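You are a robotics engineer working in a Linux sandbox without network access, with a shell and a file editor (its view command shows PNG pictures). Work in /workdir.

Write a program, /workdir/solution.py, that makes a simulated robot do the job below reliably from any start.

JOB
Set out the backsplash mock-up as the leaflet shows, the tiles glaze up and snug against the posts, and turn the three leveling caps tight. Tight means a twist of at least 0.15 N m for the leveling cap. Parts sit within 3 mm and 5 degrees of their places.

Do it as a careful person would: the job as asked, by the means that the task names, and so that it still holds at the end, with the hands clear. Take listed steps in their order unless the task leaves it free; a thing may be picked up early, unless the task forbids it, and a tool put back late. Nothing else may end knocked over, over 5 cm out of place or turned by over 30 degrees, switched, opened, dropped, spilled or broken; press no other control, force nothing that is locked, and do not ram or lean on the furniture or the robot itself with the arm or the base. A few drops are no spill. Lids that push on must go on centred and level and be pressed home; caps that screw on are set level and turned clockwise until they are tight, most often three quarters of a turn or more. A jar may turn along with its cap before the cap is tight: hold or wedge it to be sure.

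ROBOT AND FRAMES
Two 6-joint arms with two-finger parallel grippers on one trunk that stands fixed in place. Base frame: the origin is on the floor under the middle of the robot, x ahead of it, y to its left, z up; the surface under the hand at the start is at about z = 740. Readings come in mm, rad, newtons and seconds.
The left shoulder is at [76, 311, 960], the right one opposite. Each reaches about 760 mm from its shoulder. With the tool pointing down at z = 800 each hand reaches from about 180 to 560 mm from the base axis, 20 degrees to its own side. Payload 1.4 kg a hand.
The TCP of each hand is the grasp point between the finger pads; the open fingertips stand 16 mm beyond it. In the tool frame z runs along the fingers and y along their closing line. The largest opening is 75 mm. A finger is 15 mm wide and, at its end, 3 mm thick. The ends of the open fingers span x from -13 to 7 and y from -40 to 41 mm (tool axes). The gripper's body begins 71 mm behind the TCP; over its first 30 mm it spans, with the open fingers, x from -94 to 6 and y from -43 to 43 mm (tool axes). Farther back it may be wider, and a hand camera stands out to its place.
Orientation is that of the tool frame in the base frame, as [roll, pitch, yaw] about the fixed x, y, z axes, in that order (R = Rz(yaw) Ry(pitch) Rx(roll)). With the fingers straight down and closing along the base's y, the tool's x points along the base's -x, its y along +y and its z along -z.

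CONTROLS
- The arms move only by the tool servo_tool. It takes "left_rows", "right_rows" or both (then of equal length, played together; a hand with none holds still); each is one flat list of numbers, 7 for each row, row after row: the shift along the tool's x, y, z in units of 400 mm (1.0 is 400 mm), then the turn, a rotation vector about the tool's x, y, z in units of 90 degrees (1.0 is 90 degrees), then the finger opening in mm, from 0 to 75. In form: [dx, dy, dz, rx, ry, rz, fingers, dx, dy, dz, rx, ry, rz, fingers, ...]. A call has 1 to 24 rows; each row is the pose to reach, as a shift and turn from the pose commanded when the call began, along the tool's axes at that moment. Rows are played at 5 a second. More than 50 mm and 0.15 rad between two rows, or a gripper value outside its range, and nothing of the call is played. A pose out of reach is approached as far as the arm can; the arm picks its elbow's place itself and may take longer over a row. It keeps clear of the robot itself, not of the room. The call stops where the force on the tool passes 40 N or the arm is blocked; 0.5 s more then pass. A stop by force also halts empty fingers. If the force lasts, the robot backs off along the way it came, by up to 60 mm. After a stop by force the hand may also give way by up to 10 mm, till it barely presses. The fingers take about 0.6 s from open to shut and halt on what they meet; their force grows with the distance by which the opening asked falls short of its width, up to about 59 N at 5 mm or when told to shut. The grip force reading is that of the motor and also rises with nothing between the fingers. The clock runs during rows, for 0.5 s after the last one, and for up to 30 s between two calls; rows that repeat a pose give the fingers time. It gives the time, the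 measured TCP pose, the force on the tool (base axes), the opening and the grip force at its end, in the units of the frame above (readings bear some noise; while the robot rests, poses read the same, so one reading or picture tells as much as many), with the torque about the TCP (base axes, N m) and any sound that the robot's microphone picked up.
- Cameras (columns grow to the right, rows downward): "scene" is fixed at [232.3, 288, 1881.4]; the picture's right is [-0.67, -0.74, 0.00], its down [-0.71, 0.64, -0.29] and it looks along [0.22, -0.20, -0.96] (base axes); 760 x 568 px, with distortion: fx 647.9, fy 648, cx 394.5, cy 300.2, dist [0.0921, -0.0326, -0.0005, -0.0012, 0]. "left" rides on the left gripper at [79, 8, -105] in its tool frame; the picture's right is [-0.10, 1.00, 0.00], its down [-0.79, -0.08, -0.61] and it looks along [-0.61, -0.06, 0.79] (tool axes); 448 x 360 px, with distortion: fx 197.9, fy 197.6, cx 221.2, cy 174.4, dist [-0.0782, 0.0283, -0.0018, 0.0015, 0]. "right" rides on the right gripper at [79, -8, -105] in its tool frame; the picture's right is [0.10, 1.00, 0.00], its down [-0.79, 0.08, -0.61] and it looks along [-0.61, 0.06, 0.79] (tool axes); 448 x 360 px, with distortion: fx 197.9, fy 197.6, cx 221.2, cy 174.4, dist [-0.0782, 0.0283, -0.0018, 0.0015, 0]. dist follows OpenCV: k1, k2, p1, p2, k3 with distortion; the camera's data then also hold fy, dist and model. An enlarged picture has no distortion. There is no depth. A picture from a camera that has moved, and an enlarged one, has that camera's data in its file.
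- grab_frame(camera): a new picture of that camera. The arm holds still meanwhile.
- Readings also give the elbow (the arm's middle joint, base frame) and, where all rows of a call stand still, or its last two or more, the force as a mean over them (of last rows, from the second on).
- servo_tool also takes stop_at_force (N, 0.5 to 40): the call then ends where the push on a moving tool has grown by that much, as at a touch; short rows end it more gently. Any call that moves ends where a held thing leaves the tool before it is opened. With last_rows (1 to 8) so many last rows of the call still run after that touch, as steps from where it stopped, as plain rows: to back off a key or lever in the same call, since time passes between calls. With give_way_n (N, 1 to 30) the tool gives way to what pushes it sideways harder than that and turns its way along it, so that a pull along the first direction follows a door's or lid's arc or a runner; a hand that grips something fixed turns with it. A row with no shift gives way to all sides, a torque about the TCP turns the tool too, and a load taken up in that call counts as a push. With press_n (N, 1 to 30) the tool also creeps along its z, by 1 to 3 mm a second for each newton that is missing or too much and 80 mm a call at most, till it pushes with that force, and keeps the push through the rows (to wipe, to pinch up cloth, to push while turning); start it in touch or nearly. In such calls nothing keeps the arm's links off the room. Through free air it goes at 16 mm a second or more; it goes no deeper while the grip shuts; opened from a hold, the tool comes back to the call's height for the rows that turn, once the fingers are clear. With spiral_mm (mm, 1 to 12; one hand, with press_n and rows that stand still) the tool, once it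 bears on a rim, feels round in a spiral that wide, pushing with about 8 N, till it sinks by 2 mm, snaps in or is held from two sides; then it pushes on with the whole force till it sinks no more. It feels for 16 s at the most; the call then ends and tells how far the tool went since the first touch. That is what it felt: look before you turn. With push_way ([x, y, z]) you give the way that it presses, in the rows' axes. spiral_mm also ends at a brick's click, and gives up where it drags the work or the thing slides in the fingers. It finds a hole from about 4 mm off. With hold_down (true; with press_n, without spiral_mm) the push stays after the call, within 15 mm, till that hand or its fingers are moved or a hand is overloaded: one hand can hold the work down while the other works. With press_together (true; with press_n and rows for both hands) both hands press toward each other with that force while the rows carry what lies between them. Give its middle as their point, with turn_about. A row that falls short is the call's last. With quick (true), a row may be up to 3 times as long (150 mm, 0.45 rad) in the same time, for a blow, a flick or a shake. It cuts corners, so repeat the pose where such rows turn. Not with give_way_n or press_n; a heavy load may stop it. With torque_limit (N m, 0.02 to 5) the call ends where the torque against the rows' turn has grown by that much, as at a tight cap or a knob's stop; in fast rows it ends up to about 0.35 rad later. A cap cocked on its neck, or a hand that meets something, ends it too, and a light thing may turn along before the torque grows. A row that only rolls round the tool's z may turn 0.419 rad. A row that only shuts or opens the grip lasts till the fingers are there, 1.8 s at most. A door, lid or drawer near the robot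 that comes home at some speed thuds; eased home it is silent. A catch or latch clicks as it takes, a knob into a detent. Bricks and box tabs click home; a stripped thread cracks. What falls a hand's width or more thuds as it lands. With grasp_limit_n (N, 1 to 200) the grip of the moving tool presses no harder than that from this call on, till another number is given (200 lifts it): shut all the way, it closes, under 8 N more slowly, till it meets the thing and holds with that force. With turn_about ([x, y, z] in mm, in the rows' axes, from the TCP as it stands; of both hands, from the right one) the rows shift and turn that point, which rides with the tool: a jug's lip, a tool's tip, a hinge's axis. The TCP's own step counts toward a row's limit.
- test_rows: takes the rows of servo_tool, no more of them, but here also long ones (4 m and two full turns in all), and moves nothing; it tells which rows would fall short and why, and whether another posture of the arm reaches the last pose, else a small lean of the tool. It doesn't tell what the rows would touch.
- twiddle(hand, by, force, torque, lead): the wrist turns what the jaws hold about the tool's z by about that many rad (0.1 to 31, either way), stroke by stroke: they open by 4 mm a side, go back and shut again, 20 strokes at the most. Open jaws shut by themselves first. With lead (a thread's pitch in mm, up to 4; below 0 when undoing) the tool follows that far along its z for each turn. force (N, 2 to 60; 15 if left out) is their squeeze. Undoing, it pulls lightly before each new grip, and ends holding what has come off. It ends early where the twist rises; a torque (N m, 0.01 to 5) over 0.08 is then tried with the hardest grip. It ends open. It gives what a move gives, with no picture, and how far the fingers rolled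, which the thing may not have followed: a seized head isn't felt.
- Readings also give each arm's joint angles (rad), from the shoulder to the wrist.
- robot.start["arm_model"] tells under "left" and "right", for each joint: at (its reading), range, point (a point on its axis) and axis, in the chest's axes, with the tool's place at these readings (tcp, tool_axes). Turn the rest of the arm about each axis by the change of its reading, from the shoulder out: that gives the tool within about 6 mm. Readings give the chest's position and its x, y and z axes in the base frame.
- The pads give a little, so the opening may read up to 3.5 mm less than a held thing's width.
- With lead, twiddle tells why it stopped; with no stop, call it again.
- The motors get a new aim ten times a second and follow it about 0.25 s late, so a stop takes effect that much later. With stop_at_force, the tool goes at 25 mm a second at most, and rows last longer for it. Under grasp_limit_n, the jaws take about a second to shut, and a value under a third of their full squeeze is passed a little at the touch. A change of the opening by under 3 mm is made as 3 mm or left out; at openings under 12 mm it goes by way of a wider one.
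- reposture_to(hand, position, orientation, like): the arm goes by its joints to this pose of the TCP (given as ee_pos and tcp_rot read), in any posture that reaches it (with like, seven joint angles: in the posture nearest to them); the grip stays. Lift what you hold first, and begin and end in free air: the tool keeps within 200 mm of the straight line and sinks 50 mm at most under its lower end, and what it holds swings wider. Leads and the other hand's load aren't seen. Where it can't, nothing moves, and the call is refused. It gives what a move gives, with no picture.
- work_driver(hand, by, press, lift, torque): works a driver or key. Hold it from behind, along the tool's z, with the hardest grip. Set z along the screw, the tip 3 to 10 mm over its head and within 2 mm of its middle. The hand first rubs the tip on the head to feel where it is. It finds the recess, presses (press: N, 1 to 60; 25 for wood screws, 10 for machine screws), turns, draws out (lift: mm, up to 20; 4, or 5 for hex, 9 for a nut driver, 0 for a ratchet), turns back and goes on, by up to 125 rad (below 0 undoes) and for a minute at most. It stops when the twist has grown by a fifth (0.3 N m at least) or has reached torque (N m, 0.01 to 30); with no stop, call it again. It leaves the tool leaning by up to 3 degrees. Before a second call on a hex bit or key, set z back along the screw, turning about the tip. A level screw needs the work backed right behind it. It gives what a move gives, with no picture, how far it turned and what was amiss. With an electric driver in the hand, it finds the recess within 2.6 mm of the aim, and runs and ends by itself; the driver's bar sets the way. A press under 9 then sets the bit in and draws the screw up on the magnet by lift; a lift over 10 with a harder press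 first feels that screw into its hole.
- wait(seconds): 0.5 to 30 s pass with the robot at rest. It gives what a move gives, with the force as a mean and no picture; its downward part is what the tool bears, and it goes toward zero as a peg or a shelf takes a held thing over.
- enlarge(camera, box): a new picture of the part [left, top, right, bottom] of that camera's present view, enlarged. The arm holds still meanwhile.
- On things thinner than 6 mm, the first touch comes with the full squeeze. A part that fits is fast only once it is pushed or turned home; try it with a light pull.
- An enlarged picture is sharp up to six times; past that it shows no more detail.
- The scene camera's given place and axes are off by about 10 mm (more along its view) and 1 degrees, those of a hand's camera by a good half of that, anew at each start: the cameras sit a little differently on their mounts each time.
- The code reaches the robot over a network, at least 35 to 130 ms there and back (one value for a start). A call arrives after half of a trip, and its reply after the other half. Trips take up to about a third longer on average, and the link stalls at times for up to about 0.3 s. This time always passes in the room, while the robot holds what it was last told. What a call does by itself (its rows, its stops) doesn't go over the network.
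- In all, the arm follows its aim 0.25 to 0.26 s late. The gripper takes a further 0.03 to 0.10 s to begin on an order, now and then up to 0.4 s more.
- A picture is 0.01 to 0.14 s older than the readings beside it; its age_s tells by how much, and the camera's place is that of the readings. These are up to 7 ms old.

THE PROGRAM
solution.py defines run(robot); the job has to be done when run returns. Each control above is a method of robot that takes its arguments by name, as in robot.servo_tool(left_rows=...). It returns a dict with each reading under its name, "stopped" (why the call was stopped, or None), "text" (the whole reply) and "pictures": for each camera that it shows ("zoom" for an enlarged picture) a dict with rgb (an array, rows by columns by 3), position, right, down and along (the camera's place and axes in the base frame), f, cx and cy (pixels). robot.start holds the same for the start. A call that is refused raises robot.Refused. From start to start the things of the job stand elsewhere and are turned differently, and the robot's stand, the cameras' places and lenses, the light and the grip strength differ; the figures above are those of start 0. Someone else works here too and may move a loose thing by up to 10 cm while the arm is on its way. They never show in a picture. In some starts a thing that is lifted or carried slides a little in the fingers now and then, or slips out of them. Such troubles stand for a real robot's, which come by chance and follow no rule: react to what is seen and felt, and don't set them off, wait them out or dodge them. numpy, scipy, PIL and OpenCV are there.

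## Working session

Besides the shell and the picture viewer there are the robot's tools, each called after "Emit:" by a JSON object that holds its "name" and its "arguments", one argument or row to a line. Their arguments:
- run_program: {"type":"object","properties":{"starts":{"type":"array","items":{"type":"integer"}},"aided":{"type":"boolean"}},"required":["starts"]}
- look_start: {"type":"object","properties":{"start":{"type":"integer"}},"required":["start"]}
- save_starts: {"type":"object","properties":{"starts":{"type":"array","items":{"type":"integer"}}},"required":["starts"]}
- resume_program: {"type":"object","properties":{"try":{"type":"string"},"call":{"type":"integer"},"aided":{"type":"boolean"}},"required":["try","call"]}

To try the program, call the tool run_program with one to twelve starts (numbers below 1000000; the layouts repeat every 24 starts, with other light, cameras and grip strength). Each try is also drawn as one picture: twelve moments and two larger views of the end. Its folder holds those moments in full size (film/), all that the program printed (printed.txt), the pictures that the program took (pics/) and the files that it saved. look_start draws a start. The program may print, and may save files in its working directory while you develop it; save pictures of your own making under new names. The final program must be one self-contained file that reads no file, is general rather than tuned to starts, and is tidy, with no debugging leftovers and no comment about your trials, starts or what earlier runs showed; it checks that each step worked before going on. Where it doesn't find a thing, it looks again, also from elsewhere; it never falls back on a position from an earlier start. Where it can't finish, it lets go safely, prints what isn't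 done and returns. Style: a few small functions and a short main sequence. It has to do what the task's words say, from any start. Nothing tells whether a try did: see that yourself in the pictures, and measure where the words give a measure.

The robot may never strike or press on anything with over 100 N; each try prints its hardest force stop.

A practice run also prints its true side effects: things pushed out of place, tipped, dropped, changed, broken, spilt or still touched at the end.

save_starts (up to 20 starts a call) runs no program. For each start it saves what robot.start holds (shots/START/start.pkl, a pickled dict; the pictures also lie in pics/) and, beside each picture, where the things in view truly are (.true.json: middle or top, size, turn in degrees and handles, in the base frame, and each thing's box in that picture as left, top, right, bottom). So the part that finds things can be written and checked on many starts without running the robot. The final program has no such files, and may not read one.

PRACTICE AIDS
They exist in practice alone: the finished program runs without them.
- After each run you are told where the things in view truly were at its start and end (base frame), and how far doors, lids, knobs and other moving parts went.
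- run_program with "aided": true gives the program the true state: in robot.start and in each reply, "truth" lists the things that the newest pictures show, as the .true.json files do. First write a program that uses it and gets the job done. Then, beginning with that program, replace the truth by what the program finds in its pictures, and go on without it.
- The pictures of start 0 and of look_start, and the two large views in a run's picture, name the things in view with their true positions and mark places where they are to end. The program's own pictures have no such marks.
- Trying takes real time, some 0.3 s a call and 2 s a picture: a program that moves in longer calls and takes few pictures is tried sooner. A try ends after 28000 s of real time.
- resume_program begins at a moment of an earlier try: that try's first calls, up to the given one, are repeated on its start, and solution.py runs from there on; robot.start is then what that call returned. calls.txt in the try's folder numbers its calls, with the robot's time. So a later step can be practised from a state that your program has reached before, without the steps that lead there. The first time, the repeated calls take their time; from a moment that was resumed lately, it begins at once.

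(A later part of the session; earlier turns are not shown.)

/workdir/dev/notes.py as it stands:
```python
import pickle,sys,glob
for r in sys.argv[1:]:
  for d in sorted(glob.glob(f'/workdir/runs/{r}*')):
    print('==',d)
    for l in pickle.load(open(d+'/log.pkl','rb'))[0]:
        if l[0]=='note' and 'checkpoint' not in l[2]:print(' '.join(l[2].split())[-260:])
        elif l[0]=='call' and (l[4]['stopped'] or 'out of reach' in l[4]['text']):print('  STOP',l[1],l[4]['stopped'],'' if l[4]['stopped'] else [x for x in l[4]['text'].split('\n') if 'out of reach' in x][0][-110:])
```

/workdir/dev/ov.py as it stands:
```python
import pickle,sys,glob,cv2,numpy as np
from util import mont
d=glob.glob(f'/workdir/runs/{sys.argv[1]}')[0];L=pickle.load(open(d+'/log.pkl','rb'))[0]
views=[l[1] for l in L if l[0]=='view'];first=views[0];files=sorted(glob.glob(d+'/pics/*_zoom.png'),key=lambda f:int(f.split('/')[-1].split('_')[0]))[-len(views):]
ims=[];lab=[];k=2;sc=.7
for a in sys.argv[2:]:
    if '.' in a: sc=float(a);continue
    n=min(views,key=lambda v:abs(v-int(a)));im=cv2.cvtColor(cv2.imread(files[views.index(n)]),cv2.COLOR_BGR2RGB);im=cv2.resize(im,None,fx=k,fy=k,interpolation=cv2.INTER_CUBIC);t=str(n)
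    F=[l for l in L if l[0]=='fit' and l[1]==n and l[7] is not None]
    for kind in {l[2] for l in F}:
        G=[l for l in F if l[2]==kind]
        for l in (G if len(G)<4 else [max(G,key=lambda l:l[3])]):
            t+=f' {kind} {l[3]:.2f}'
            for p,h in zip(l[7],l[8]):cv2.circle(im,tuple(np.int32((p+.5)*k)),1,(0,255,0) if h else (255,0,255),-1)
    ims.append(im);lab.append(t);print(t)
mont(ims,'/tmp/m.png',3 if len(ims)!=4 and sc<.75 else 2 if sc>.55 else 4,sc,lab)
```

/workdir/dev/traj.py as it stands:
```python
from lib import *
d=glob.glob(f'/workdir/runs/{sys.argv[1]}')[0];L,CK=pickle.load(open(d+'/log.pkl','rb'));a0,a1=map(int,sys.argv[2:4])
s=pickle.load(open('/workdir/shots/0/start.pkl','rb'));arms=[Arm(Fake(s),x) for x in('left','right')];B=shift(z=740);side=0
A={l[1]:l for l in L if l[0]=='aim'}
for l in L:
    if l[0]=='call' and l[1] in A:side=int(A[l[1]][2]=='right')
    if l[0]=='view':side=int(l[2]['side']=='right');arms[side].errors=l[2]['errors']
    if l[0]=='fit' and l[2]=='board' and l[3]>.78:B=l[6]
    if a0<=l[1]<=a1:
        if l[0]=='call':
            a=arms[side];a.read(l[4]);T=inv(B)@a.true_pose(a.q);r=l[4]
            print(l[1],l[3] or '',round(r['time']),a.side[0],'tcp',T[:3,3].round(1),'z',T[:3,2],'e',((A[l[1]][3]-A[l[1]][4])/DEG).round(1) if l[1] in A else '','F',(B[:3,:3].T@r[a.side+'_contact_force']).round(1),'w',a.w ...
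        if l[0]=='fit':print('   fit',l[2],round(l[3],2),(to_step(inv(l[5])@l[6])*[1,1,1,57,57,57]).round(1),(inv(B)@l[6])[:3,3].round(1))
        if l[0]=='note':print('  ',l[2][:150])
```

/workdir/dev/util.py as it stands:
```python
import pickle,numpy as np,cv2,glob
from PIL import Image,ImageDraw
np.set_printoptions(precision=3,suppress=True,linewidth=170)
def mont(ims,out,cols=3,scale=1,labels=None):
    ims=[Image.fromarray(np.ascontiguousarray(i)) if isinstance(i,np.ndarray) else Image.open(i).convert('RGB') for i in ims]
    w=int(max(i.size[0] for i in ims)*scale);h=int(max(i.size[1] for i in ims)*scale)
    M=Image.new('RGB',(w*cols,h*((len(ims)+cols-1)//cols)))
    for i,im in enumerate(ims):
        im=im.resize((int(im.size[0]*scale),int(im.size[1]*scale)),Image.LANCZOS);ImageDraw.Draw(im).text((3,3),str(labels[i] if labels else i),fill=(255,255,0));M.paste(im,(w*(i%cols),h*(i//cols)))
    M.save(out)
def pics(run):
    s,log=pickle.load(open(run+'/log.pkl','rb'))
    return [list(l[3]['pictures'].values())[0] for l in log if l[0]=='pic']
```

```bash
cd /workdir/dev; python3 notes.py 020 | cut -c1-170
```

```text
== /workdir/runs/020_start0
[64 t123] boletetetetecrhahatrspspcacacabl
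[79 t154] pick teal tile l c 0.59 lean 35 w 48.90 [1.4 0. 2.7 0. 0.2 0. ]
[95 t186] inspect teal tile [-52. 27.] [-0.4 -0.2 0.2 0.1] true-me [ 0.8 1. -0.2 -0.1 0. ]
[102 t201] pick teal tile l c 0.98 lean 35 w 48.90 [ 3.4 0. -0.8 0. 0.5 0. ]
[118 t232] inspect teal tile [52. 27.] [-0.3 0.9 -0.3 -0.3] true-me [ 0.2 -1.1 0.3 0.3 0. ]
[127 t248] drag teal tile l to [505.1 -18.6] got [498.5 -17. ]
[130 t250] inspect teal tile [52. 27.] [-0.1 0.8 -0.4 -0.2] true-me [-0.1 -1. 0.4 0.2 0. ]
[143 t279] pick half tile r c 2.08 lean 0 stage w 47.10 [-1.1 -0. -2.7 -0. -0.3 0. ]
[159 t320] pick half tile l c 0.00 lean 5 w 48.90 [ 0.1 0. 0.6 0. -0.1 0. ]
[173 t344] inspect half tile [-130. 27.] [-0.4 -0. 0.2 -0.5] true-me [ 1.4 0.1 -0.2 -0.5 0. ]
[181 t365] pick half tile r c 3.56 lean 50 stage w 46.80 [ 4.3 0. -0.2 -0. 0.5 -0. ]
[195 t396] pick half tile r c 0.33 lean 25 w 48.90 [0.7 0. 0.3 0. 0. 0. ]
[210 t422] inspect half tile [130. 27.] [ 0.1 -0.4 -0. 0.2] true-me [ 0.3 0. 0. -0.2 0. ]
[219 t444] pick cream tile l c 0.60 lean 5 w 49.20 [ 0.4 0. -1.1 0. 0.3 0. ]
[234 t467] inspect cream tile [ 0. -27.] [ -0.5 -19.9 -0.2 -0.2] true-me [ 0.6 -0.5 0.2 0.2 0. ]
[240 t478] push_home
[243 t482] inspect cream tile [ 0. -27.] [ 0.3 -0.3 -0.1 -1.3] true-me [ 0.1 -0. 0.1 -0.7 0. ]
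[250 t496] pick teal tile l c 0.42 lean 0 w 49.50 [4.3 0. 0.8 0. 0.6 0. ]
[262 t517] inspect teal tile [-105. -27.] [ -0.2 -19.5 -0.2 0.5] true-me [ 0.5 -1. 0.2 -0.5 0. ]
[268 t529] push_home
[271 t533] inspect teal tile [-105. -27.] [ 0.1 -0. -0.3 -1.8] true-me [ 0.4 -0.3 0.3 -0.2 0. ]
[280 t549] push_home
[283 t554] inspect teal tile [-105. -27.] [ 0.1 -0. -0.1 -1.7] true-me [ 0.5 -0.4 0.1 -0.3 0. ]
[289 t565] push_home
[292 t569] inspect teal tile [-105. -27.] [ 0.1 0.1 -0.2 -1.6] true-me [ 0.4 0.6 0.2 -0.4 0. ]
[305 t598] pick teal tile l c 1.97 lean 45 w 49.20 [-0.6 0. -0.2 0. -0.2 0. ]
[325 t636] inspect teal tile [105. -27.] [ -1.6 -19.8 -0.1 -0.6] true-me [ 0.5 -0.6 0.1 -0.4 0. ]
  STOP 336 stopped in row 6 (right hand): the held thing left the tool; the commanded pose is now the measured one 
[336 t661] TROUBLE the teal tile is not in the fingers
[336 t661] examine teal tile False [434.2 -64.8] vs exp [ 0. 0. -0.]
[359 t702] look_again [('teal tile', array([435., -68.]))]
[361 t708] examine teal tile True [429. -66.4] vs exp [1.4 5.9 1.7]
[367 t719] pick teal tile r c 0.67 lean 5 w 49.20 [-1.1 0. -3. 0. -0.2 0. ]
[384 t752] inspect teal tile [105. -27.] [ 2.2 -22.8 -0.2 2.3] true-me [ 0.1 -1.3 0.2 -0.3 0. ]
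[393 t768] pick teal tile r c 0.58 lean 5 w 48.90 [0.2 0. 2.3 0. 0.1 0. ]
[406 t786] inspect teal tile [105. -27.] [ 0.2 -17. -0.2 0.2] true-me [-0.4 -1.2 0.2 -0.2 0. ]
[413 t798] push_home
[416 t802] inspect teal tile [105. -27.] [ 0.5 0.3 -0.1 1. ] true-me [ 0.7 -0.4 0.1 -0. 0. ]
== /workdir/runs/020_start2
[68 t129] boletetetetecrhahatrspspcacacabl
[85 t169] pick teal tile r c 0.17 lean 15 w 49.00 [ 1.2 0. -0.6 0. 0. 0. ]
[100 t196] inspect teal tile [-52. 27.] [ 0.1 0.1 0.1 -0.1] true-me [-0.1 0.1 -0.1 0.1 0. ]
[108 t217] pick teal tile l c 2.00 lean 5 stage w 49.20 [-0.7 0. 0.2 0. -0.2 0. ]
[123 t255] pick teal tile r c 0.00 lean 5 w 49.00 [-0.1 0. 1.3 0. 0.1 0. ]
[138 t283] inspect teal tile [52. 27.] [-0.3 0.1 0.1 -0.1] true-me [ 0.3 0.1 -0.1 0.1 0. ]
[149 t304] pick half tile r c 0.55 lean 30 w 49.00 [ 0. 0. 0.3 0. -0. 0. ]
[164 t333] inspect half tile [-130. 27.] [-0.4 0. -0.1 0. ] true-me [ 0.2 0.2 0.1 -0. 0. ]
[170 t347] pick half tile r c 0.62 lean 20 w 49.00 [ 0.3 0. -0.8 0. 0.2 0. ]
[185 t377] inspect half tile [130. 27.] [-0. 1.4 0.2 0.1] true-me [ 0.2 -0.2 -0.2 -0.1 0. ]
[194 t392] drag half tile r to [ 481.8 -250.1] got [ 476.4 -247.5]
[197 t394] inspect half tile [130. 27.] [-0.2 -0. 0.2 0.4] true-me [ 0.4 0.2 -0.2 -0.4 0. ]
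[206 t417] pick cream tile l c 0.71 lean 25 w 49.00 [-0.7 0. -0.6 0. 0. 0. ]
[226 t457] inspect cream tile [ 0. -27.] [ -4.9 -21.5 -0.5 -0.6] true-me [ 0.9 0.3 0.5 -0.4 0. ]
[235 t472] pick cream tile r c 0.42 lean 0 w 49.20 [0.4 0. 2.2 0. 0.1 0. ]
[249 t492] inspect cream tile [ 0. -27.] [ -1.4 -19.9 -0.1 -0.1] true-me [ 0.4 -0.3 0.1 0.1 0. ]
[258 t507] pick cream tile r c 0.67 lean 15 w 49.20 [ 1.2 -0. 0.9 -0. 0.1 0. ]
[275 t531] inspect cream tile [ 0. -27.] [ -3.8 -18.5 -0. -0.8] true-me [-0.2 -0.7 0. -0.2 0. ]
[284 t546] pick cream tile r c 0.67 lean 5 w 49.20 [-2.1 0. 0.5 0. -0.3 0. ]
[301 t570] inspect cream tile [ 0. -27.] [ -0.7 -20. -0.1 0.8] true-me [ 0.7 -0.2 0.1 0.2 0. ]
[309 t584] push_home
[312 t588] inspect cream tile [ 0. -27.] [-1.2 -0.2 -0.4 0.7] true-me [ 1.2 -0. 0.4 0.3 0. ]
[320 t608] pick teal tile l c 1.04 lean 10 w 49.20 [ 2.1 0. -0.7 0. 0.5 0. ]
[337 t634] inspect teal tile [-105. -27.] [ 0.3 -19. -0.2 -0.2] true-me [ 1.3 -1.2 0.2 0.2 0. ]
[348 t652] push_home
[351 t655] inspect teal tile [-105. -27.] [-0.2 0.2 0. -0.2] true-me [ 0.8 -0.4 -0. 0.2 0. ]
[358 t670] pick teal tile l c 1.91 lean 40 w 49.00 [-1.7 0. 1.1 0. -0. 0. ]
[375 t709] inspect teal tile [105. -27.] [ -2.4 -16.6 -0.4 0.6] true-me [-0.2 -0.6 0.4 -0.6 0. ]
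[386 t731] pick teal tile r c 0.67 lean 5 w 49.20 [-0.7 0. -0.8 0. -0. 0. ]
[400 t752] inspect teal tile [105. -27.] [ 0.4 -21.4 -0.4 0.4] true-me [ 0. -0.8 0.4 -0.4 0. ]
[408 t767] push_home
[411 t771] inspect teal tile [105. -27.] [ 1.2 0.1 -0.1 1. ] true-me [ 0.2 -0.3 0.1 0. 0. ]
== /workdir/runs/020_start3
[68 t124] boletetetetecrhahatrspspcacacabl
[85 t162] pick teal tile r c 0.00 lean 5 w 49.00 [-0.6 0. -0.3 0. -0.2 0. ]
[100 t186] inspect teal tile [-52. 27.] [0. 0.6 0.3 0.4] true-me [-0.8 -0.8 -0.3 0.6 0. ]
[108 t206] pick teal tile l c 2.00 lean 5 stage w 49.00 [ 0.7 0. 1.5 0. -0.1 0. ]
[124 t242] pick teal tile r c 0.00 lean 5 w 49.20 [0.6 0. 1.4 0. 0.2 0. ]
[139 t266] inspect teal tile [52. 27.] [-0.8 0.2 0.5 0. ] true-me [ 0.4 0.8 -0.5 1. 0. ]
[150 t287] pick half tile r c 3.23 lean 30 w 47.10 [ 2.5 -0. 1. -0. 0.2 0. ]
[163 t311] inspect half tile [-130. 27.] [-2.1 1. 0. 0.2] true-me [ 0.1 -1.5 -0. 0.8 0. ]
[171 t324] drag half tile r to [ 288.5 -197. ] got [ 291.4 -198.4]
[174 t327] inspect half tile [-130. 27.] [-0.5 0.1 0. 0.6] true-me [-0.6 -0.8 -0. 0.4 0. ]
^^^^^^^^^^^^^^^^^^^^^^^^^^^^^^^^ File "solution.py", line 1362, in g r=f(*a,**k);note(name,*show(r,*a));return r File "solution.py", line 1156, in drag move = plan.spot[:
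== /workdir/runs/020_start4
[66 t122] boletetetetecrhahatrspspcacacabl
[83 t161] pick teal tile r c 0.38 lean 25 w 49.00 [-1.7 0. 0.2 0. -0.3 0. ]
[98 t187] inspect teal tile [-52. 27.] [ 0.2 -0.3 -0.2 -0.2] true-me [-0.2 0.9 0.2 0.2 0. ]
[105 t202] pick teal tile r c 0.67 lean 45 w 49.00 [3.2 0. 0. 0. 0.4 0. ]
[120 t231] inspect teal tile [52. 27.] [ 0.1 0.2 0.2 -0.6] true-me [ 0.1 0.7 -0.2 -0.4 0. ]
[126 t241] TROUBLE the half tile is not where it was
[132 t252] examine half tile False [ 629.9 -413.2] vs exp [0. 0. 0.]
[154 t291] look_again [('half tile', array([ 587., -502.]))]
[163 t308] pick half tile r c 1.07 lean 35 w 49.00 [2.1 0. 0.3 0. 0.4 0. ]
[176 t331] inspect half tile [-130. 27.] [-1.3 -0.1 -0.1 0.2] true-me [ 0.8 1.3 0.1 -0.2 0. ]
[182 t344] pick half tile r c 0.42 lean 30 w 49.00 [-0.2 0. 0.4 0. -0.1 0. ]
[196 t369] inspect half tile [130. 27.] [ 0.2 -0.3 0.3 -0.6] true-me [-0.5 -0.4 -0.3 -0.4 0. ]
[208 t400] pick cream tile r c 0.83 lean 35 w 49.00 [1. 0. 0.8 0. 0.1 0. ]
[220 t419] inspect cream tile [ 0. -27.] [ 0.6 -20.6 -0.2 -0.2] true-me [-0.3 0.3 0.2 0.2 0. ]
[227 t431] push_home
[230 t435] inspect cream tile [ 0. -27.] [-1. -0.4 -0.4 1.6] true-me [ 1. -0.9 0.4 -0.6 0. ]
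[236 t445] push_home
[239 t449] inspect cream tile [ 0. -27.] [-1.3 -0.3 -0.5 1. ] true-me [1.2 0. 0.5 0. 0. ]
[247 t469] pick teal tile l c 0.75 lean 30 w 49.20 [0.4 0. 0.1 0. 0.2 0. ]
[263 t494] inspect teal tile [-105. -27.] [ -1.5 -20. -0.3 -0.1] true-me [ 0.1 -0.7 0.3 0.1 0. ]
[272 t509] pick teal tile l c 0.92 lean 20 w 49.50 [0.3 0. 2.4 0. 0.2 0. ]
[286 t527] inspect teal tile [-105. -27.] [ -0.4 -19.8 -0.2 -0.8] true-me [-0. 0.2 0.2 -0.2 0. ]
[293 t540] push_home
[296 t543] inspect teal tile [-105. -27.] [-0.9 0.1 0. 0. ] true-me [ 0.1 0.3 -0. -0. 0. ]
[304 t559] pick teal tile l c 2.35 lean 45 w 49.00 [-0.5 0. 0.3 0. -0.3 0. ]
[338 t628] inspect teal tile [105. -27.] [ -3.5 -20.1 -0.4 0.5] true-me [-0.5 -1.2 0.4 -0.5 0. ]
[348 t643] pick teal tile r c 0.42 lean 0 w 49.20 [ 0.7 0. -0.4 0. 0.3 0. ]
[363 t664] inspect teal tile [105. -27.] [ 0.1 -21.1 -0.4 -0.5] true-me [-1. -1. 0.4 -0.5 0. ]
[371 t678] push_home
[374 t683] inspect teal tile [105. -27.] [-0.2 0.2 -0.1 0.4] true-me [-0.2 -1.2 0.1 -0.4 0. ]
== /workdir/runs/020_start7
[69 t127] boletetetetecrhahatrspspcacacabl
[75 t143] examine teal tile False [641.4 213.4] vs exp [ 0. 0. -0.]
[103 t191] look_again [('teal tile', array([573., 221.]))]
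[113 t215] pick teal tile l c 0.65 lean 40 w 49.00 [-0.5 0. 0.3 -0. 0. 0. ]
[128 t243] inspect teal tile [-52. 27.] [-1. 0.3 0.1 0.6] true-me [ 0.8 0.6 -0.1 0.4 0. ]
[137 t267] pick teal tile r c 0.30 lean 5 w 49.20 [-1. 0. 0.1 0. -0. 0. ]
[158 t308] TROUBLE the teal tile is not to be seen in its place
[167 t326] pick teal tile r c 0.00 lean 5 w 49.00 [-1.3 0. -0.8 0. 0. 0. ]
[188 t364] TROUBLE the teal tile is not to be seen in its place
[197 t381] pick teal tile r c 0.00 lean 5 w 49.40 [-0.7 0. -6.6 0. -0.2 0. ]
[216 t422] inspect teal tile [52. 27.] [9.7 2.6 0.1 2. ] true-me [ 0.4 -0.7 -0.1 -1. 6. ]
[227 t441] pick teal tile r c 0.00 lean 5 w 49.30 [-0.8 0. -7.4 0. -0.1 0. ]
[241 t466] inspect teal tile [52. 27.] [0. 0.9 0.2 0.2] true-me [ 0.1 0.8 -0.2 -0.2 0. ]
[252 t486] pick half tile r c 1.10 lean 35 w 49.00 [-1.3 0. -2.8 0. -0.1 0. ]
[267 t511] inspect half tile [-130. 27.] [-0.5 0.9 -0.2 -0.1] true-me [ 0.9 -0.6 0.2 0.1 0. ]
[276 t535] drag half tile r to [ 613.9 -444.2] got [ 608.9 -446. ]
[285 t551] pick half tile r c 0.42 lean 30 w 48.80 [-2.3 0. -1.3 0. -0.4 0. ]
[300 t578] inspect half tile [130. 27.] [ 0.1 -0.2 0.3 -0.3] true-me [ 0.3 0.4 -0.3 0.3 0. ]
[310 t602] pick cream tile l c 0.83 lean 35 w 49.00 [ 0.2 0. -1.4 0. 0.1 0. ]
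[329 t636] inspect cream tile [ 0. -27.] [ -1.1 -20. -0.3 -0.4] true-me [ 0.8 -0.2 0.3 0.4 0. ]
[335 t647] push_home
[338 t651] inspect cream tile [ 0. -27.] [-1.7 -0.1 -0.4 0.5] true-me [ 0.8 -0.1 0.4 0.5 0. ]
[346 t665] drag cream tile r to [428.9 -93.6] got [417.3 -96.6]
[355 t680] pick cream tile r c 0.42 lean 0 w 49.30 [0.4 0. 1.1 0. 0. 0. ]
[369 t699] inspect cream tile [ 0. -27.] [ 1.8 -21. -0.1 -0.9] true-me [ 0.9 0.5 0.1 -0.1 0. ]
[378 t714] pick cream tile r c 0.67 lean 5 w 49.30 [-0.3 0. -0.3 0. 0.1 0. ]
[389 t729] inspect cream tile [ 0. -27.] [ 0.7 -21.3 -0. -0.9] true-me [-0.1 -0.1 0. -0.1 0. ]
[395 t740] push_home
[398 t744] inspect cream tile [ 0. -27.] [-0.6 -0.1 -0.3 0.3] true-me [ 1.7 0.8 0.3 -0.3 0. ]
[410 t773] pick teal tile l c 1.54 lean 25 w 49.00 [ 2.5 0. 0. -0. 0.3 0. ]
[421 t791] inspect teal tile [-105. -27.] [ 1.1 -19. -0.3 -0.4] true-me [ 1.1 -0.2 0.3 0.4 0. ]
[431 t806] push_home
[434 t810] inspect teal tile [-105. -27.] [ 2.1 0.1 -0. -0.4] true-me [ 0.4 -0.3 0. 0.4 0. ]
[442 t827] drag teal tile l to [424.3 8.4] got [420.1 8.5]
[450 t843] pick teal tile l c 0.82 lean 10 w 49.10 [-0.2 -0. -0. 0. 0.2 0. ]
[463 t860] inspect teal tile [-105. -27.] [ -0.4 -19.3 -0.6 0. ] true-me [ 0.5 -0.7 0.6 -0. 0. ]
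[469 t871] push_home
[472 t874] inspect teal tile [-105. -27.] [ 0.1 0.1 -0.1 -0.7] true-me [ 0.4 -0.1 0.1 -0.3 0. ]
[483 t898] pick teal tile l c 3.87 lean 5 stage w 49.20 [0.3 0. 0.1 0. 0.1 0. ]
[502 t945] pick teal tile r c 0.42 lean 0 w 49.30 [3.2 0. 1.1 0. 0.3 0. ]
[513 t965] inspect teal tile [105. -27.] [ 0.3 -20.3 -0.2 -0.7] true-me [-0. -0.4 0.2 -0.3 0. ]
[519 t976] push_home
[522 t981] inspect teal tile [105. -27.] [ 0.6 0.2 -0.1 0.6] true-me [ 0.1 -0.8 0.1 0.4 0. ]
== /workdir/runs/020_start9
[64 t121] boletetetetecrhahatrspspcacacabl
[79 t152] pick teal tile l c 2.53 lean 35 w 48.80 [ 1.2 0. 1.5 0. -0.1 0. ]
[95 t185] inspect teal tile [-52. 27.] [-1. 6.2 0. 1.7] true-me [ 0.4 0. -0. -0.7 0. ]
[110 t215] pick teal tile l c 4.43 lean 50 w 49.20 [-2.4 0. -2.1 0. 0. 0. ]
[141 t291] TROUBLE the teal tile is not to be seen in its place
[147 t304] examine teal tile False [554.6 64. ] vs exp [-0. -0. -0.]
[169 t342] look_again []
[177 t362] pick teal tile l c 3.09 lean 10 w 49.20 [-0.8 0. -1.8 0. -0.3 0. ]
[215 t467] TROUBLE the teal tile is not to be seen in its place
[221 t480] examine teal tile False [543.1 63.8] vs exp [0. 0. 0.]
[243 t513] look_again []
[256 t543] pick teal tile l c 6.90 lean 50 stage w 49.20 [-1.1 0. -2.7 -0. -0. 0. ]
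[271 t571] pick teal tile l c 2.55 lean 35 w 49.20 [-1.3 0. -2. 0. -0.3 0. ]
[305 t675] TROUBLE the teal tile is not to be seen in its place
[307 t678] examine teal tile True [533.6 149.9] vs exp [-15.5 -5.2 -10.9]
[314 t692] pick teal tile l c 3.66 lean 30 w 49.20 [ 0.8 0. -4.3 0. 0.3 0. ]
[349 t783] TROUBLE the teal tile is not to be seen in its place
[355 t796] examine teal tile False [556.1 58.6] vs exp [ 0. -0. -0.]
[377 t835] look_again []
[388 t866] drag teal tile l to [526. 473.7] got [529.7 472.4]
[397 t881] pick teal tile l c 2.99 lean 35 w 48.80 [-3.4 0. -2.2 0. -0.1 0. ]
[441 t1024] TROUBLE the teal tile is not to be seen in its place
[443 t1028] examine teal tile True [521.4 138.9] vs exp [-6.1 -8.9 6.6]
[450 t1041] pick teal tile l c 2.89 lean 40 w 49.20 [ 2.1 0. -5.7 0. 0.9 0. ]
[480 t1123] TROUBLE the teal tile is not to be seen in its place
[486 t1136] examine teal tile False [568.2 54.5] vs exp [-0. 0. -0.]
[508 t1173] look_again []
[530 t1209] look_again []
[553 t1253] look_again []
[576 t1295] look_again []
[576 t1295] TROUBLE no teal tile was found
if slot in FAR_ROW else lay_near_tile) ~~~~^^^^^^^^^^^^^^^^^^^^^^^^^^^^^^^^^^^^^^^^^^^^^^^^^^^^^^^^^^^ File "solution.py", line 1305, in fill raise Trouble('%s is not in 
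```

```bash
cd /workdir/dev; python3 traj.py 020_start9 79 135 | cut -c1-190
```

```text
79  152 l tcp [-128.7 -178.3   19.8] z [-0.46  0.33 -0.82] e [ 0.2 -0.1 -0.2  0.   0.  -0. ] F [-0.   0.1 -1.1] w 48.8 q3 0.50 
   [79 t152] pick teal tile l c 2.53 lean 35  w 48.80 [ 1.2  0.   1.5  0.  -0.1  0. ]
80  157 l tcp [-81.1 -42.8  87.3] z [ 0.31  0.12 -0.94] e  F [-2.  -8.9 -2.1] w 48.8 q3 -0.47 
81  160 l tcp [-65.4  30.2  42.3] z [ 0.58  0.1  -0.81] e [ 0.1 -0.4 -0.5 -0.1 -0.4  0.2] F [-1.2 -7.8 -0.6] w 48.8 q3 -0.65 
   fit board 0.89 [ 0.1  0.6 -0.5  0.3  0.1 -0.1] [ 0.  0. -0.]
83  162 l tcp [-65.5  29.6  34.3] z [ 0.57  0.09 -0.81] e [ 0.1  0.4  0.3 -1.6 -0.2  0.2] F [-1.4 -8.5  1. ] w 48.8 q3 -0.63 
84  164 l tcp [-65.   29.6  34.5] z [ 0.58  0.09 -0.81] e [ 0.   0.5  0.2 -1.4  0.   0.4] F [-0.4 -1.7  1.4] w 48.8 q3 -0.63 
85  165 l tcp [-66.2  30.3  34.5] z [ 0.58  0.09 -0.81] e [-0.1  0.5  0.1 -1.2  0.   0.4] F [-0.5 -3.7  1. ] w 48.8 q3 -0.63 
86  167 l tcp [-63.6  29.5  30.9] z [ 0.58  0.09 -0.81] e [-0.1  1.7  0.4 -1.6  0.3  0.6] F [-2.1 -7.5  4.3] w 48.8 q3 -0.61 
87  172 l tcp [-57.3  28.5  29.5] z [ 0.58  0.16 -0.8 ] e  F [-0.8  4.1 -0.3] w 48.8 q3 -0.47 
88  174 l tcp [-57.6  28.   29. ] z [ 0.58  0.16 -0.8 ] e [-0.5  0.1  0.3  0.9  0.2 -0.3] F [-0.8  2.1  1.7] w 48.8 q3 -0.45 
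89  176 l tcp [-57.6  26.1  28.3] z [ 0.58  0.16 -0.8 ] e [-0.9  1.1  0.4  5.4 -0.6 -0.7] F [-2.3  3.2  2.4] w 48.8 q3 -0.44 
90  178 l tcp [-59.   28.6  28.7] z [ 0.58  0.17 -0.8 ] e [-0.2 -0.2  0.4  0.   0.1 -0.4] F [-0.9 -6.2  1.6] w 48.8 q3 -0.45 
91  179 l tcp [-58.9  28.7  29. ] z [ 0.58  0.17 -0.8 ] e [-0.2 -0.1  0.2  0.2  0.1 -0.3] F [1.4 1.7 0.6] w 60.1 q3 -0.45 
92  181 l tcp [-58.6  28.4  53.2] z [ 0.58  0.16 -0.8 ] e [ 0.  -0.6 -0.2  0.5  0.  -0.2] F [-0.7 -5.5 -0.2] w 60.1 q3 -0.49 
93  185 l tcp [-54.9  24.8  69.1] z [ 0.17  0.43 -0.89] e [-0.2 -0.6 -0.1  0.5  0.1 -0.3] F [-2.9 -8.3 -1.4] w 74.9 q3 -0.55 
   fit board 0.95 [-0.8 -0.3 -0.1 -0.4  0.   0.1] [-0.  0.  0.]
   fit teal tile 0.93 [-1.4  2.7  0.  -0.  -0.   1.2] [-53.  33.   0.]
   [95 t185] inspect teal tile [-52.  27.] [-1.   6.2  0.   1.7] true-me [ 0.4  0.  -0.  -0.7  0. ]
96  187 l tcp [-58.5  18.2  79.5] z [ 0.15  0.38 -0.91] e [ 0.   0.2 -1.   1.   0.   0. ] F [-0.3 -0.4 -0.4] w 74.9 q3 -0.67 
   fit teal tile 0.95 [ 0.3  0.3  0.4 -0.9 -0.5 -1.3] [-52.7  33.4   0.5]
98  192 l tcp [-52.9  27.   63.6] z [ 0.64  0.06 -0.76] e  F [-0.3 -8.8 -0.3] w 69.0 q3 -0.98 
99  196 l tcp [-47.1  33.6  59.3] z [ 0.77 -0.   -0.64] e [ 0.1 -0.5  0.2 -0.  -0.4 -0.2] F [-0.2 -2.7  0.7] w 69.0 q3 -1.05 
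100 {'seconds': 1.2} 198 l tcp [-47.1  33.7  59.4] z [ 0.77 -0.01 -0.64] e  F [ 0.  -2.6 -0.4] w 69.0 q3 -1.06 
   fit teal tile 0.96 [0.2 3.6 0.2 0.9 0.2 0.6] [-52.5  37.    0.6]
102  200 l tcp [-45.2  38.3  39.6] z [ 0.77  0.02 -0.63] e [ 0.1  1.3 -1.7  1.3  0.  -0.2] F [0.1 2.3 0.3] w 69.0 q3 -0.90 
103 {'seconds': 1.2} 202 l tcp [-45.3  38.2  39.3] z [ 0.77  0.02 -0.63] e  F [0.8 0.2 0.4] w 69.0 q3 -0.90 
104  204 l tcp [-45.3  37.5  15.2] z [ 0.77  0.01 -0.64] e [ 0.1 -0.6  0.4  0.3  0.1  0.1] F [-1.1 -8.2  0.9] w 69.0 q3 -0.91 
105 {'seconds': 1.2} 206 l tcp [-45.9  37.8  15.6] z [ 0.77  0.02 -0.64] e  F [ 0.5 -1.2 -0.8] w 69.0 q3 -0.90 
106  207 l tcp [-46.   36.8  15.5] z [ 0.77  0.01 -0.64] e [ 0.  -0.1 -0.6  0.6  0.1 -0.4] F [-0.1  0.1  0.5] w 69.0 q3 -0.89 
107 {'seconds': 1.2} 209 l tcp [-45.6  36.8  15.7] z [ 0.77  0.01 -0.64] e  F [-0.1  1.6  0.7] w 69.0 q3 -0.89 
108  210 l tcp [-46.1  36.5  15.7] z [ 0.77  0.01 -0.64] e [ 0.  -0.1 -0.4  0.4  0.  -0.2] F [-0.2 -1.5 -0.3] w 49.2 q3 -0.89 
109  213 l tcp [-45.9  34.4  34.3] z [ 0.77  0.   -0.64] e [ 0.1 -1.1  0.9 -0.7 -0.   0. ] F [ -1.  -10.1  -1.1] w 49.2 q3 -0.95 
110 {'seconds': 1.2} 215 l tcp [-46.3  34.8  34.6] z [ 0.77  0.   -0.64] e  F [-0.1 -2.  -0.5] w 49.2 q3 -0.96 
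   [110 t215] pick teal tile l c 4.43 lean 50  w 49.20 [-2.4  0.  -2.1  0.   0.   0. ]
111  220 l tcp [-48.2  20.1  42.1] z [ 0.79 -0.09 -0.61] e [-0.   0.1  9.6 -2.3  2.7 -0.3] F [ 0.9  1.8 11. ] w 49.2 q3 -1.32 
112 {'seconds': 1.2} 222 l tcp [-48.1  20.3  41.6] z [ 0.79 -0.09 -0.61] e  F [0.7 2.  8.8] w 49.2 q3 -1.24 
   fit board 0.92 [-0.   2.  -1.2  0.   0.2 -0.1] [0. 0. 0.]
114  225 l tcp [-47.   20.4  34.9] z [ 0.81 -0.08 -0.59] e [-0.3  5.1 -0.4  2.1  4.3  0.7] F [-0.4 -4.3 10.2] w 49.2 q3 -1.17 
115 {'seconds': 1.2} 227 l tcp [-47.2  19.9  34.1] z [ 0.81 -0.08 -0.59] e  F [-0.4 -4.7 10.5] w 49.2 q3 -1.20 
116  230 l tcp [-45.8  19.4  33.6] z [ 0.82 -0.09 -0.57] e [-0.5  2.7  3.8 -0.2  5.4  0.4] F [-1.6  0.9  9.4] w 49.2 q3 -1.25 
117 {'seconds': 1.2} 232 l tcp [-45.9  19.4  33.8] z [ 0.82 -0.09 -0.57] e  F [-1.6  0.9 10. ] w 49.2 q3 -1.33 
118  236 l tcp [-45.7  17.4  32.2] z [ 0.82 -0.1  -0.57] e [-0.5  0.1  8.6 -3.4  5.9 -0.2] F [0.2 2.6 9.3] w 49.2 q3 -1.33 
119 {'seconds': 1.2} 238 l tcp [-45.5  18.6  33.5] z [ 0.82 -0.09 -0.57] e  F [-0.3  1.5 10.7] w 49.2 q3 -1.33 
120  243 l tcp [-43.6  18.6  33. ] z [ 0.83 -0.09 -0.55] e [-0.8  3.4  4.5 -1.4  7.3  0. ] F [-2.5  0.7 13.2] w 49.2 q3 -1.26 
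121 {'seconds': 1.2} 244 l tcp [-43.6  18.6  33. ] z [ 0.83 -0.09 -0.55] e  F [-3.   1.5 13.7] w 49.2 q3 -1.25 
122  250 l tcp [-43.   21.6  35.4] z [ 0.84 -0.09 -0.54] e  F [-1.7  2.6 11.9] w 49.2 q3 -1.20 
123  255 l tcp [-38.9  36.1  57.7] z [ 0.8  -0.01 -0.6 ] e  F [-5.9 -9.   7.7] w 49.2 q3 -1.07 
124  258 l tcp [-44.4  14.4  35.9] z [ 0.8  -0.04 -0.6 ] e [-0.8  1.8  0.3 -4.8  3.6  0.5] F [-5.2 -7.9  7.3] w 49.2 q3 -0.82 
125 {'seconds': 1.2} 260 l tcp [-44.5  14.3  36. ] z [ 0.8  -0.04 -0.6 ] e  F [-4.7 -8.4  7. ] w 49.2 q3 -0.81 
126  264 l tcp [-44.1  13.5  35.9] z [ 0.8  -0.04 -0.6 ] e [-1.3  2.   2.1 -2.   3.3 -0.2] F [-5.4 -7.8  9. ] w 49.2 q3 -0.84 
127  265 l tcp [-44.3  13.9  36.8] z [ 0.8  -0.04 -0.6 ] e [-0.1 -0.2  0.4 -0.3  0.4 -0. ] F [-1.6 -6.2  1.7] w 49.2 q3 -0.84 
128  266 l tcp [-42.5  13.4  36.3] z [ 0.8  -0.04 -0.6 ] e [ 0.1 -0.1  0.   0.2  0.4  0.2] F [-0.5  1.4  0.4] w 60.1 q3 -0.84 
129  269 l tcp [-41.7   9.   55.4] z [ 0.8  -0.06 -0.6 ] e [ 0.2 -0.5 -1.4  0.7 -0.  -0. ] F [ 0.   1.4 -1. ] w 60.1 q3 -0.88 
130 {'seconds': 1.2} 270 l tcp [-41.6   9.   55.6] z [ 0.8  -0.06 -0.6 ] e  F [ 0.5  0.7 -0.4] w 60.1 q3 -0.88 
131  276 l tcp [-48.9   1.9  66.2] z [ 0.34  0.23 -0.91] e  F [1.4 6.8 0.8] w 74.9 q3 -0.72 
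132  278 l tcp [-48.5   6.   76.6] z [ 0.15  0.36 -0.92] e [ 0.4 -1.  -0.5  0.4 -0.2  0. ] F [0.5 1.7 0.3] w 74.9 q3 -0.66 
133 {'seconds': 1.2} 280 l tcp [-49.    6.3  76.7] z [ 0.15  0.36 -0.92] e  F [ 0.3  0.4 -0.3] w 74.9 q3 -0.66 
   fit board 0.95 [ 1.2 -2.1  1.8  0.  -0.3 -0. ] [0. 0. 0.]
   fit teal tile 0.14 [ 0.8  2.7 -0.  -0.   0.   1.1] [-49.5  15.2  -0. ]
   fit teal tile 0.22 [-1.6  2.1  0.  -0.  -0.   1.6] [-56.   14.5   0. ]
   fit teal tile 0.16 [ 0.8  0.1 -0.  -0.   0.  -0.6] [-49.5  16.6  -0. ]
   fit teal tile 0.08 [ 1.2 -0.8 -0.  -0.   0.  -0.1] [-49.1   7.7  -0. ]
   fit teal tile 0.16 [-2.6  4.1  0.  -0.   0.  -0.7] [-48.9  16.5   0. ]
   fit teal tile 0.11 [-0.4  1.2  0.  -0.  -0.   1.8] [-54.8   9.7   0. ]
   fit teal tile 0.28 [-2.4  0.2 -0.  -0.   0.  -0.5] [-56.7  16.6  -0. ]
   fit teal tile 0.07 [-2.6 -0.9 -0.   0.  -0.  -0.6] [-48.9   7.6  -0. ]
   fit teal tile 0.16 [-2.6  0.1 -0.  -0.   0.  -0.7] [-48.9  16.5  -0. ]
```

View /workdir/runs/020_start9/film.png

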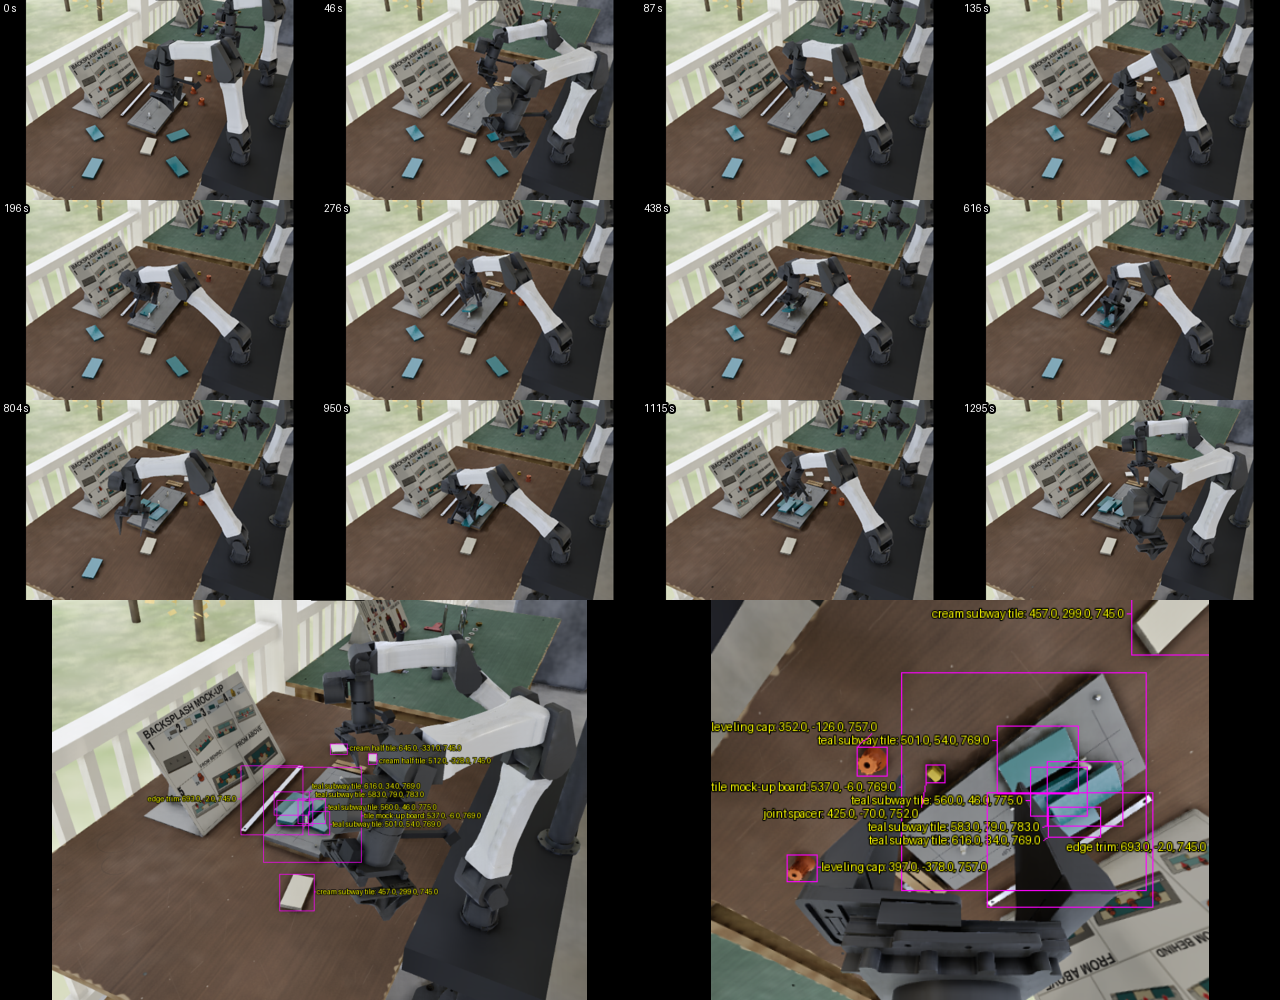

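```bash
cd /workdir/dev; sed -i "s/'q3 %.2f'%a.q\[2\]/'q',a.q/" traj.py; python3 traj.py 020_start9 79 92 | cut -c1-220; python3 ov.py 020_start9 82 94 113
```

```text
79  152 l tcp [-128.7 -178.3   19.8] z [-0.46  0.33 -0.82] e [ 0.2 -0.1 -0.2  0.   0.  -0. ] F [-0.   0.1 -1.1] w 48.8 q [-0.59  0.49  0.5   0.58  0.65 -1.48] 
   [79 t152] pick teal tile l c 2.53 lean 35  w 48.80 [ 1.2  0.   1.5  0.  -0.1  0. ]
80  157 l tcp [-81.1 -42.8  87.3] z [ 0.31  0.12 -0.94] e  F [-2.  -8.9 -2.1] w 48.8 q [-0.37  0.86 -0.47  1.01 -0.21  0.62] 
81  160 l tcp [-65.4  30.2  42.3] z [ 0.58  0.1  -0.81] e [ 0.1 -0.4 -0.5 -0.1 -0.4  0.2] F [-1.2 -7.8 -0.6] w 48.8 q [-0.29  1.08 -0.65  0.91 -0.52  1.36] 
   fit board 0.89 [ 0.1  0.6 -0.5  0.3  0.1 -0.1] [ 0.  0. -0.]
83  162 l tcp [-65.5  29.6  34.3] z [ 0.57  0.09 -0.81] e [ 0.1  0.4  0.3 -1.6 -0.2  0.2] F [-1.4 -8.5  1. ] w 48.8 q [-0.29  1.08 -0.63  0.87 -0.52  1.37] 
84  164 l tcp [-65.   29.6  34.5] z [ 0.58  0.09 -0.81] e [ 0.   0.5  0.2 -1.4  0.   0.4] F [-0.4 -1.7  1.4] w 48.8 q [-0.29  1.08 -0.63  0.87 -0.52  1.36] 
85  165 l tcp [-66.2  30.3  34.5] z [ 0.58  0.09 -0.81] e [-0.1  0.5  0.1 -1.2  0.   0.4] F [-0.5 -3.7  1. ] w 48.8 q [-0.29  1.08 -0.63  0.87 -0.52  1.36] 
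86  167 l tcp [-63.6  29.5  30.9] z [ 0.58  0.09 -0.81] e [-0.1  1.7  0.4 -1.6  0.3  0.6] F [-2.1 -7.5  4.3] w 48.8 q [-0.29  1.09 -0.61  0.85 -0.52  1.37] 
87  172 l tcp [-57.3  28.5  29.5] z [ 0.58  0.16 -0.8 ] e  F [-0.8  4.1 -0.3] w 48.8 q [-0.31  1.02 -0.47  0.68 -0.49  1.27] 
88  174 l tcp [-57.6  28.   29. ] z [ 0.58  0.16 -0.8 ] e [-0.5  0.1  0.3  0.9  0.2 -0.3] F [-0.8  2.1  1.7] w 48.8 q [-0.31  1.02 -0.45  0.67 -0.49  1.26] 
89  176 l tcp [-57.6  26.1  28.3] z [ 0.58  0.16 -0.8 ] e [-0.9  1.1  0.4  5.4 -0.6 -0.7] F [-2.3  3.2  2.4] w 48.8 q [-0.31  1.01 -0.44  0.67 -0.5   1.26] 
90  178 l tcp [-59.   28.6  28.7] z [ 0.58  0.17 -0.8 ] e [-0.2 -0.2  0.4  0.   0.1 -0.4] F [-0.9 -6.2  1.6] w 48.8 q [-0.31  1.01 -0.45  0.67 -0.5   1.26] 
91  179 l tcp [-58.9  28.7  29. ] z [ 0.58  0.17 -0.8 ] e [-0.2 -0.1  0.2  0.2  0.1 -0.3] F [1.4 1.7 0.6] w 60.1 q [-0.31  1.01 -0.45  0.66 -0.5   1.26] 
92  181 l tcp [-58.6  28.4  53.2] z [ 0.58  0.16 -0.8 ] e [ 0.  -0.6 -0.2  0.5  0.  -0.2] F [-0.7 -5.5 -0.2] w 60.1 q [-0.31  0.98 -0.49  0.74 -0.5   1.27] 
82 board 0.89
94 board 0.95
113 board 0.92
```

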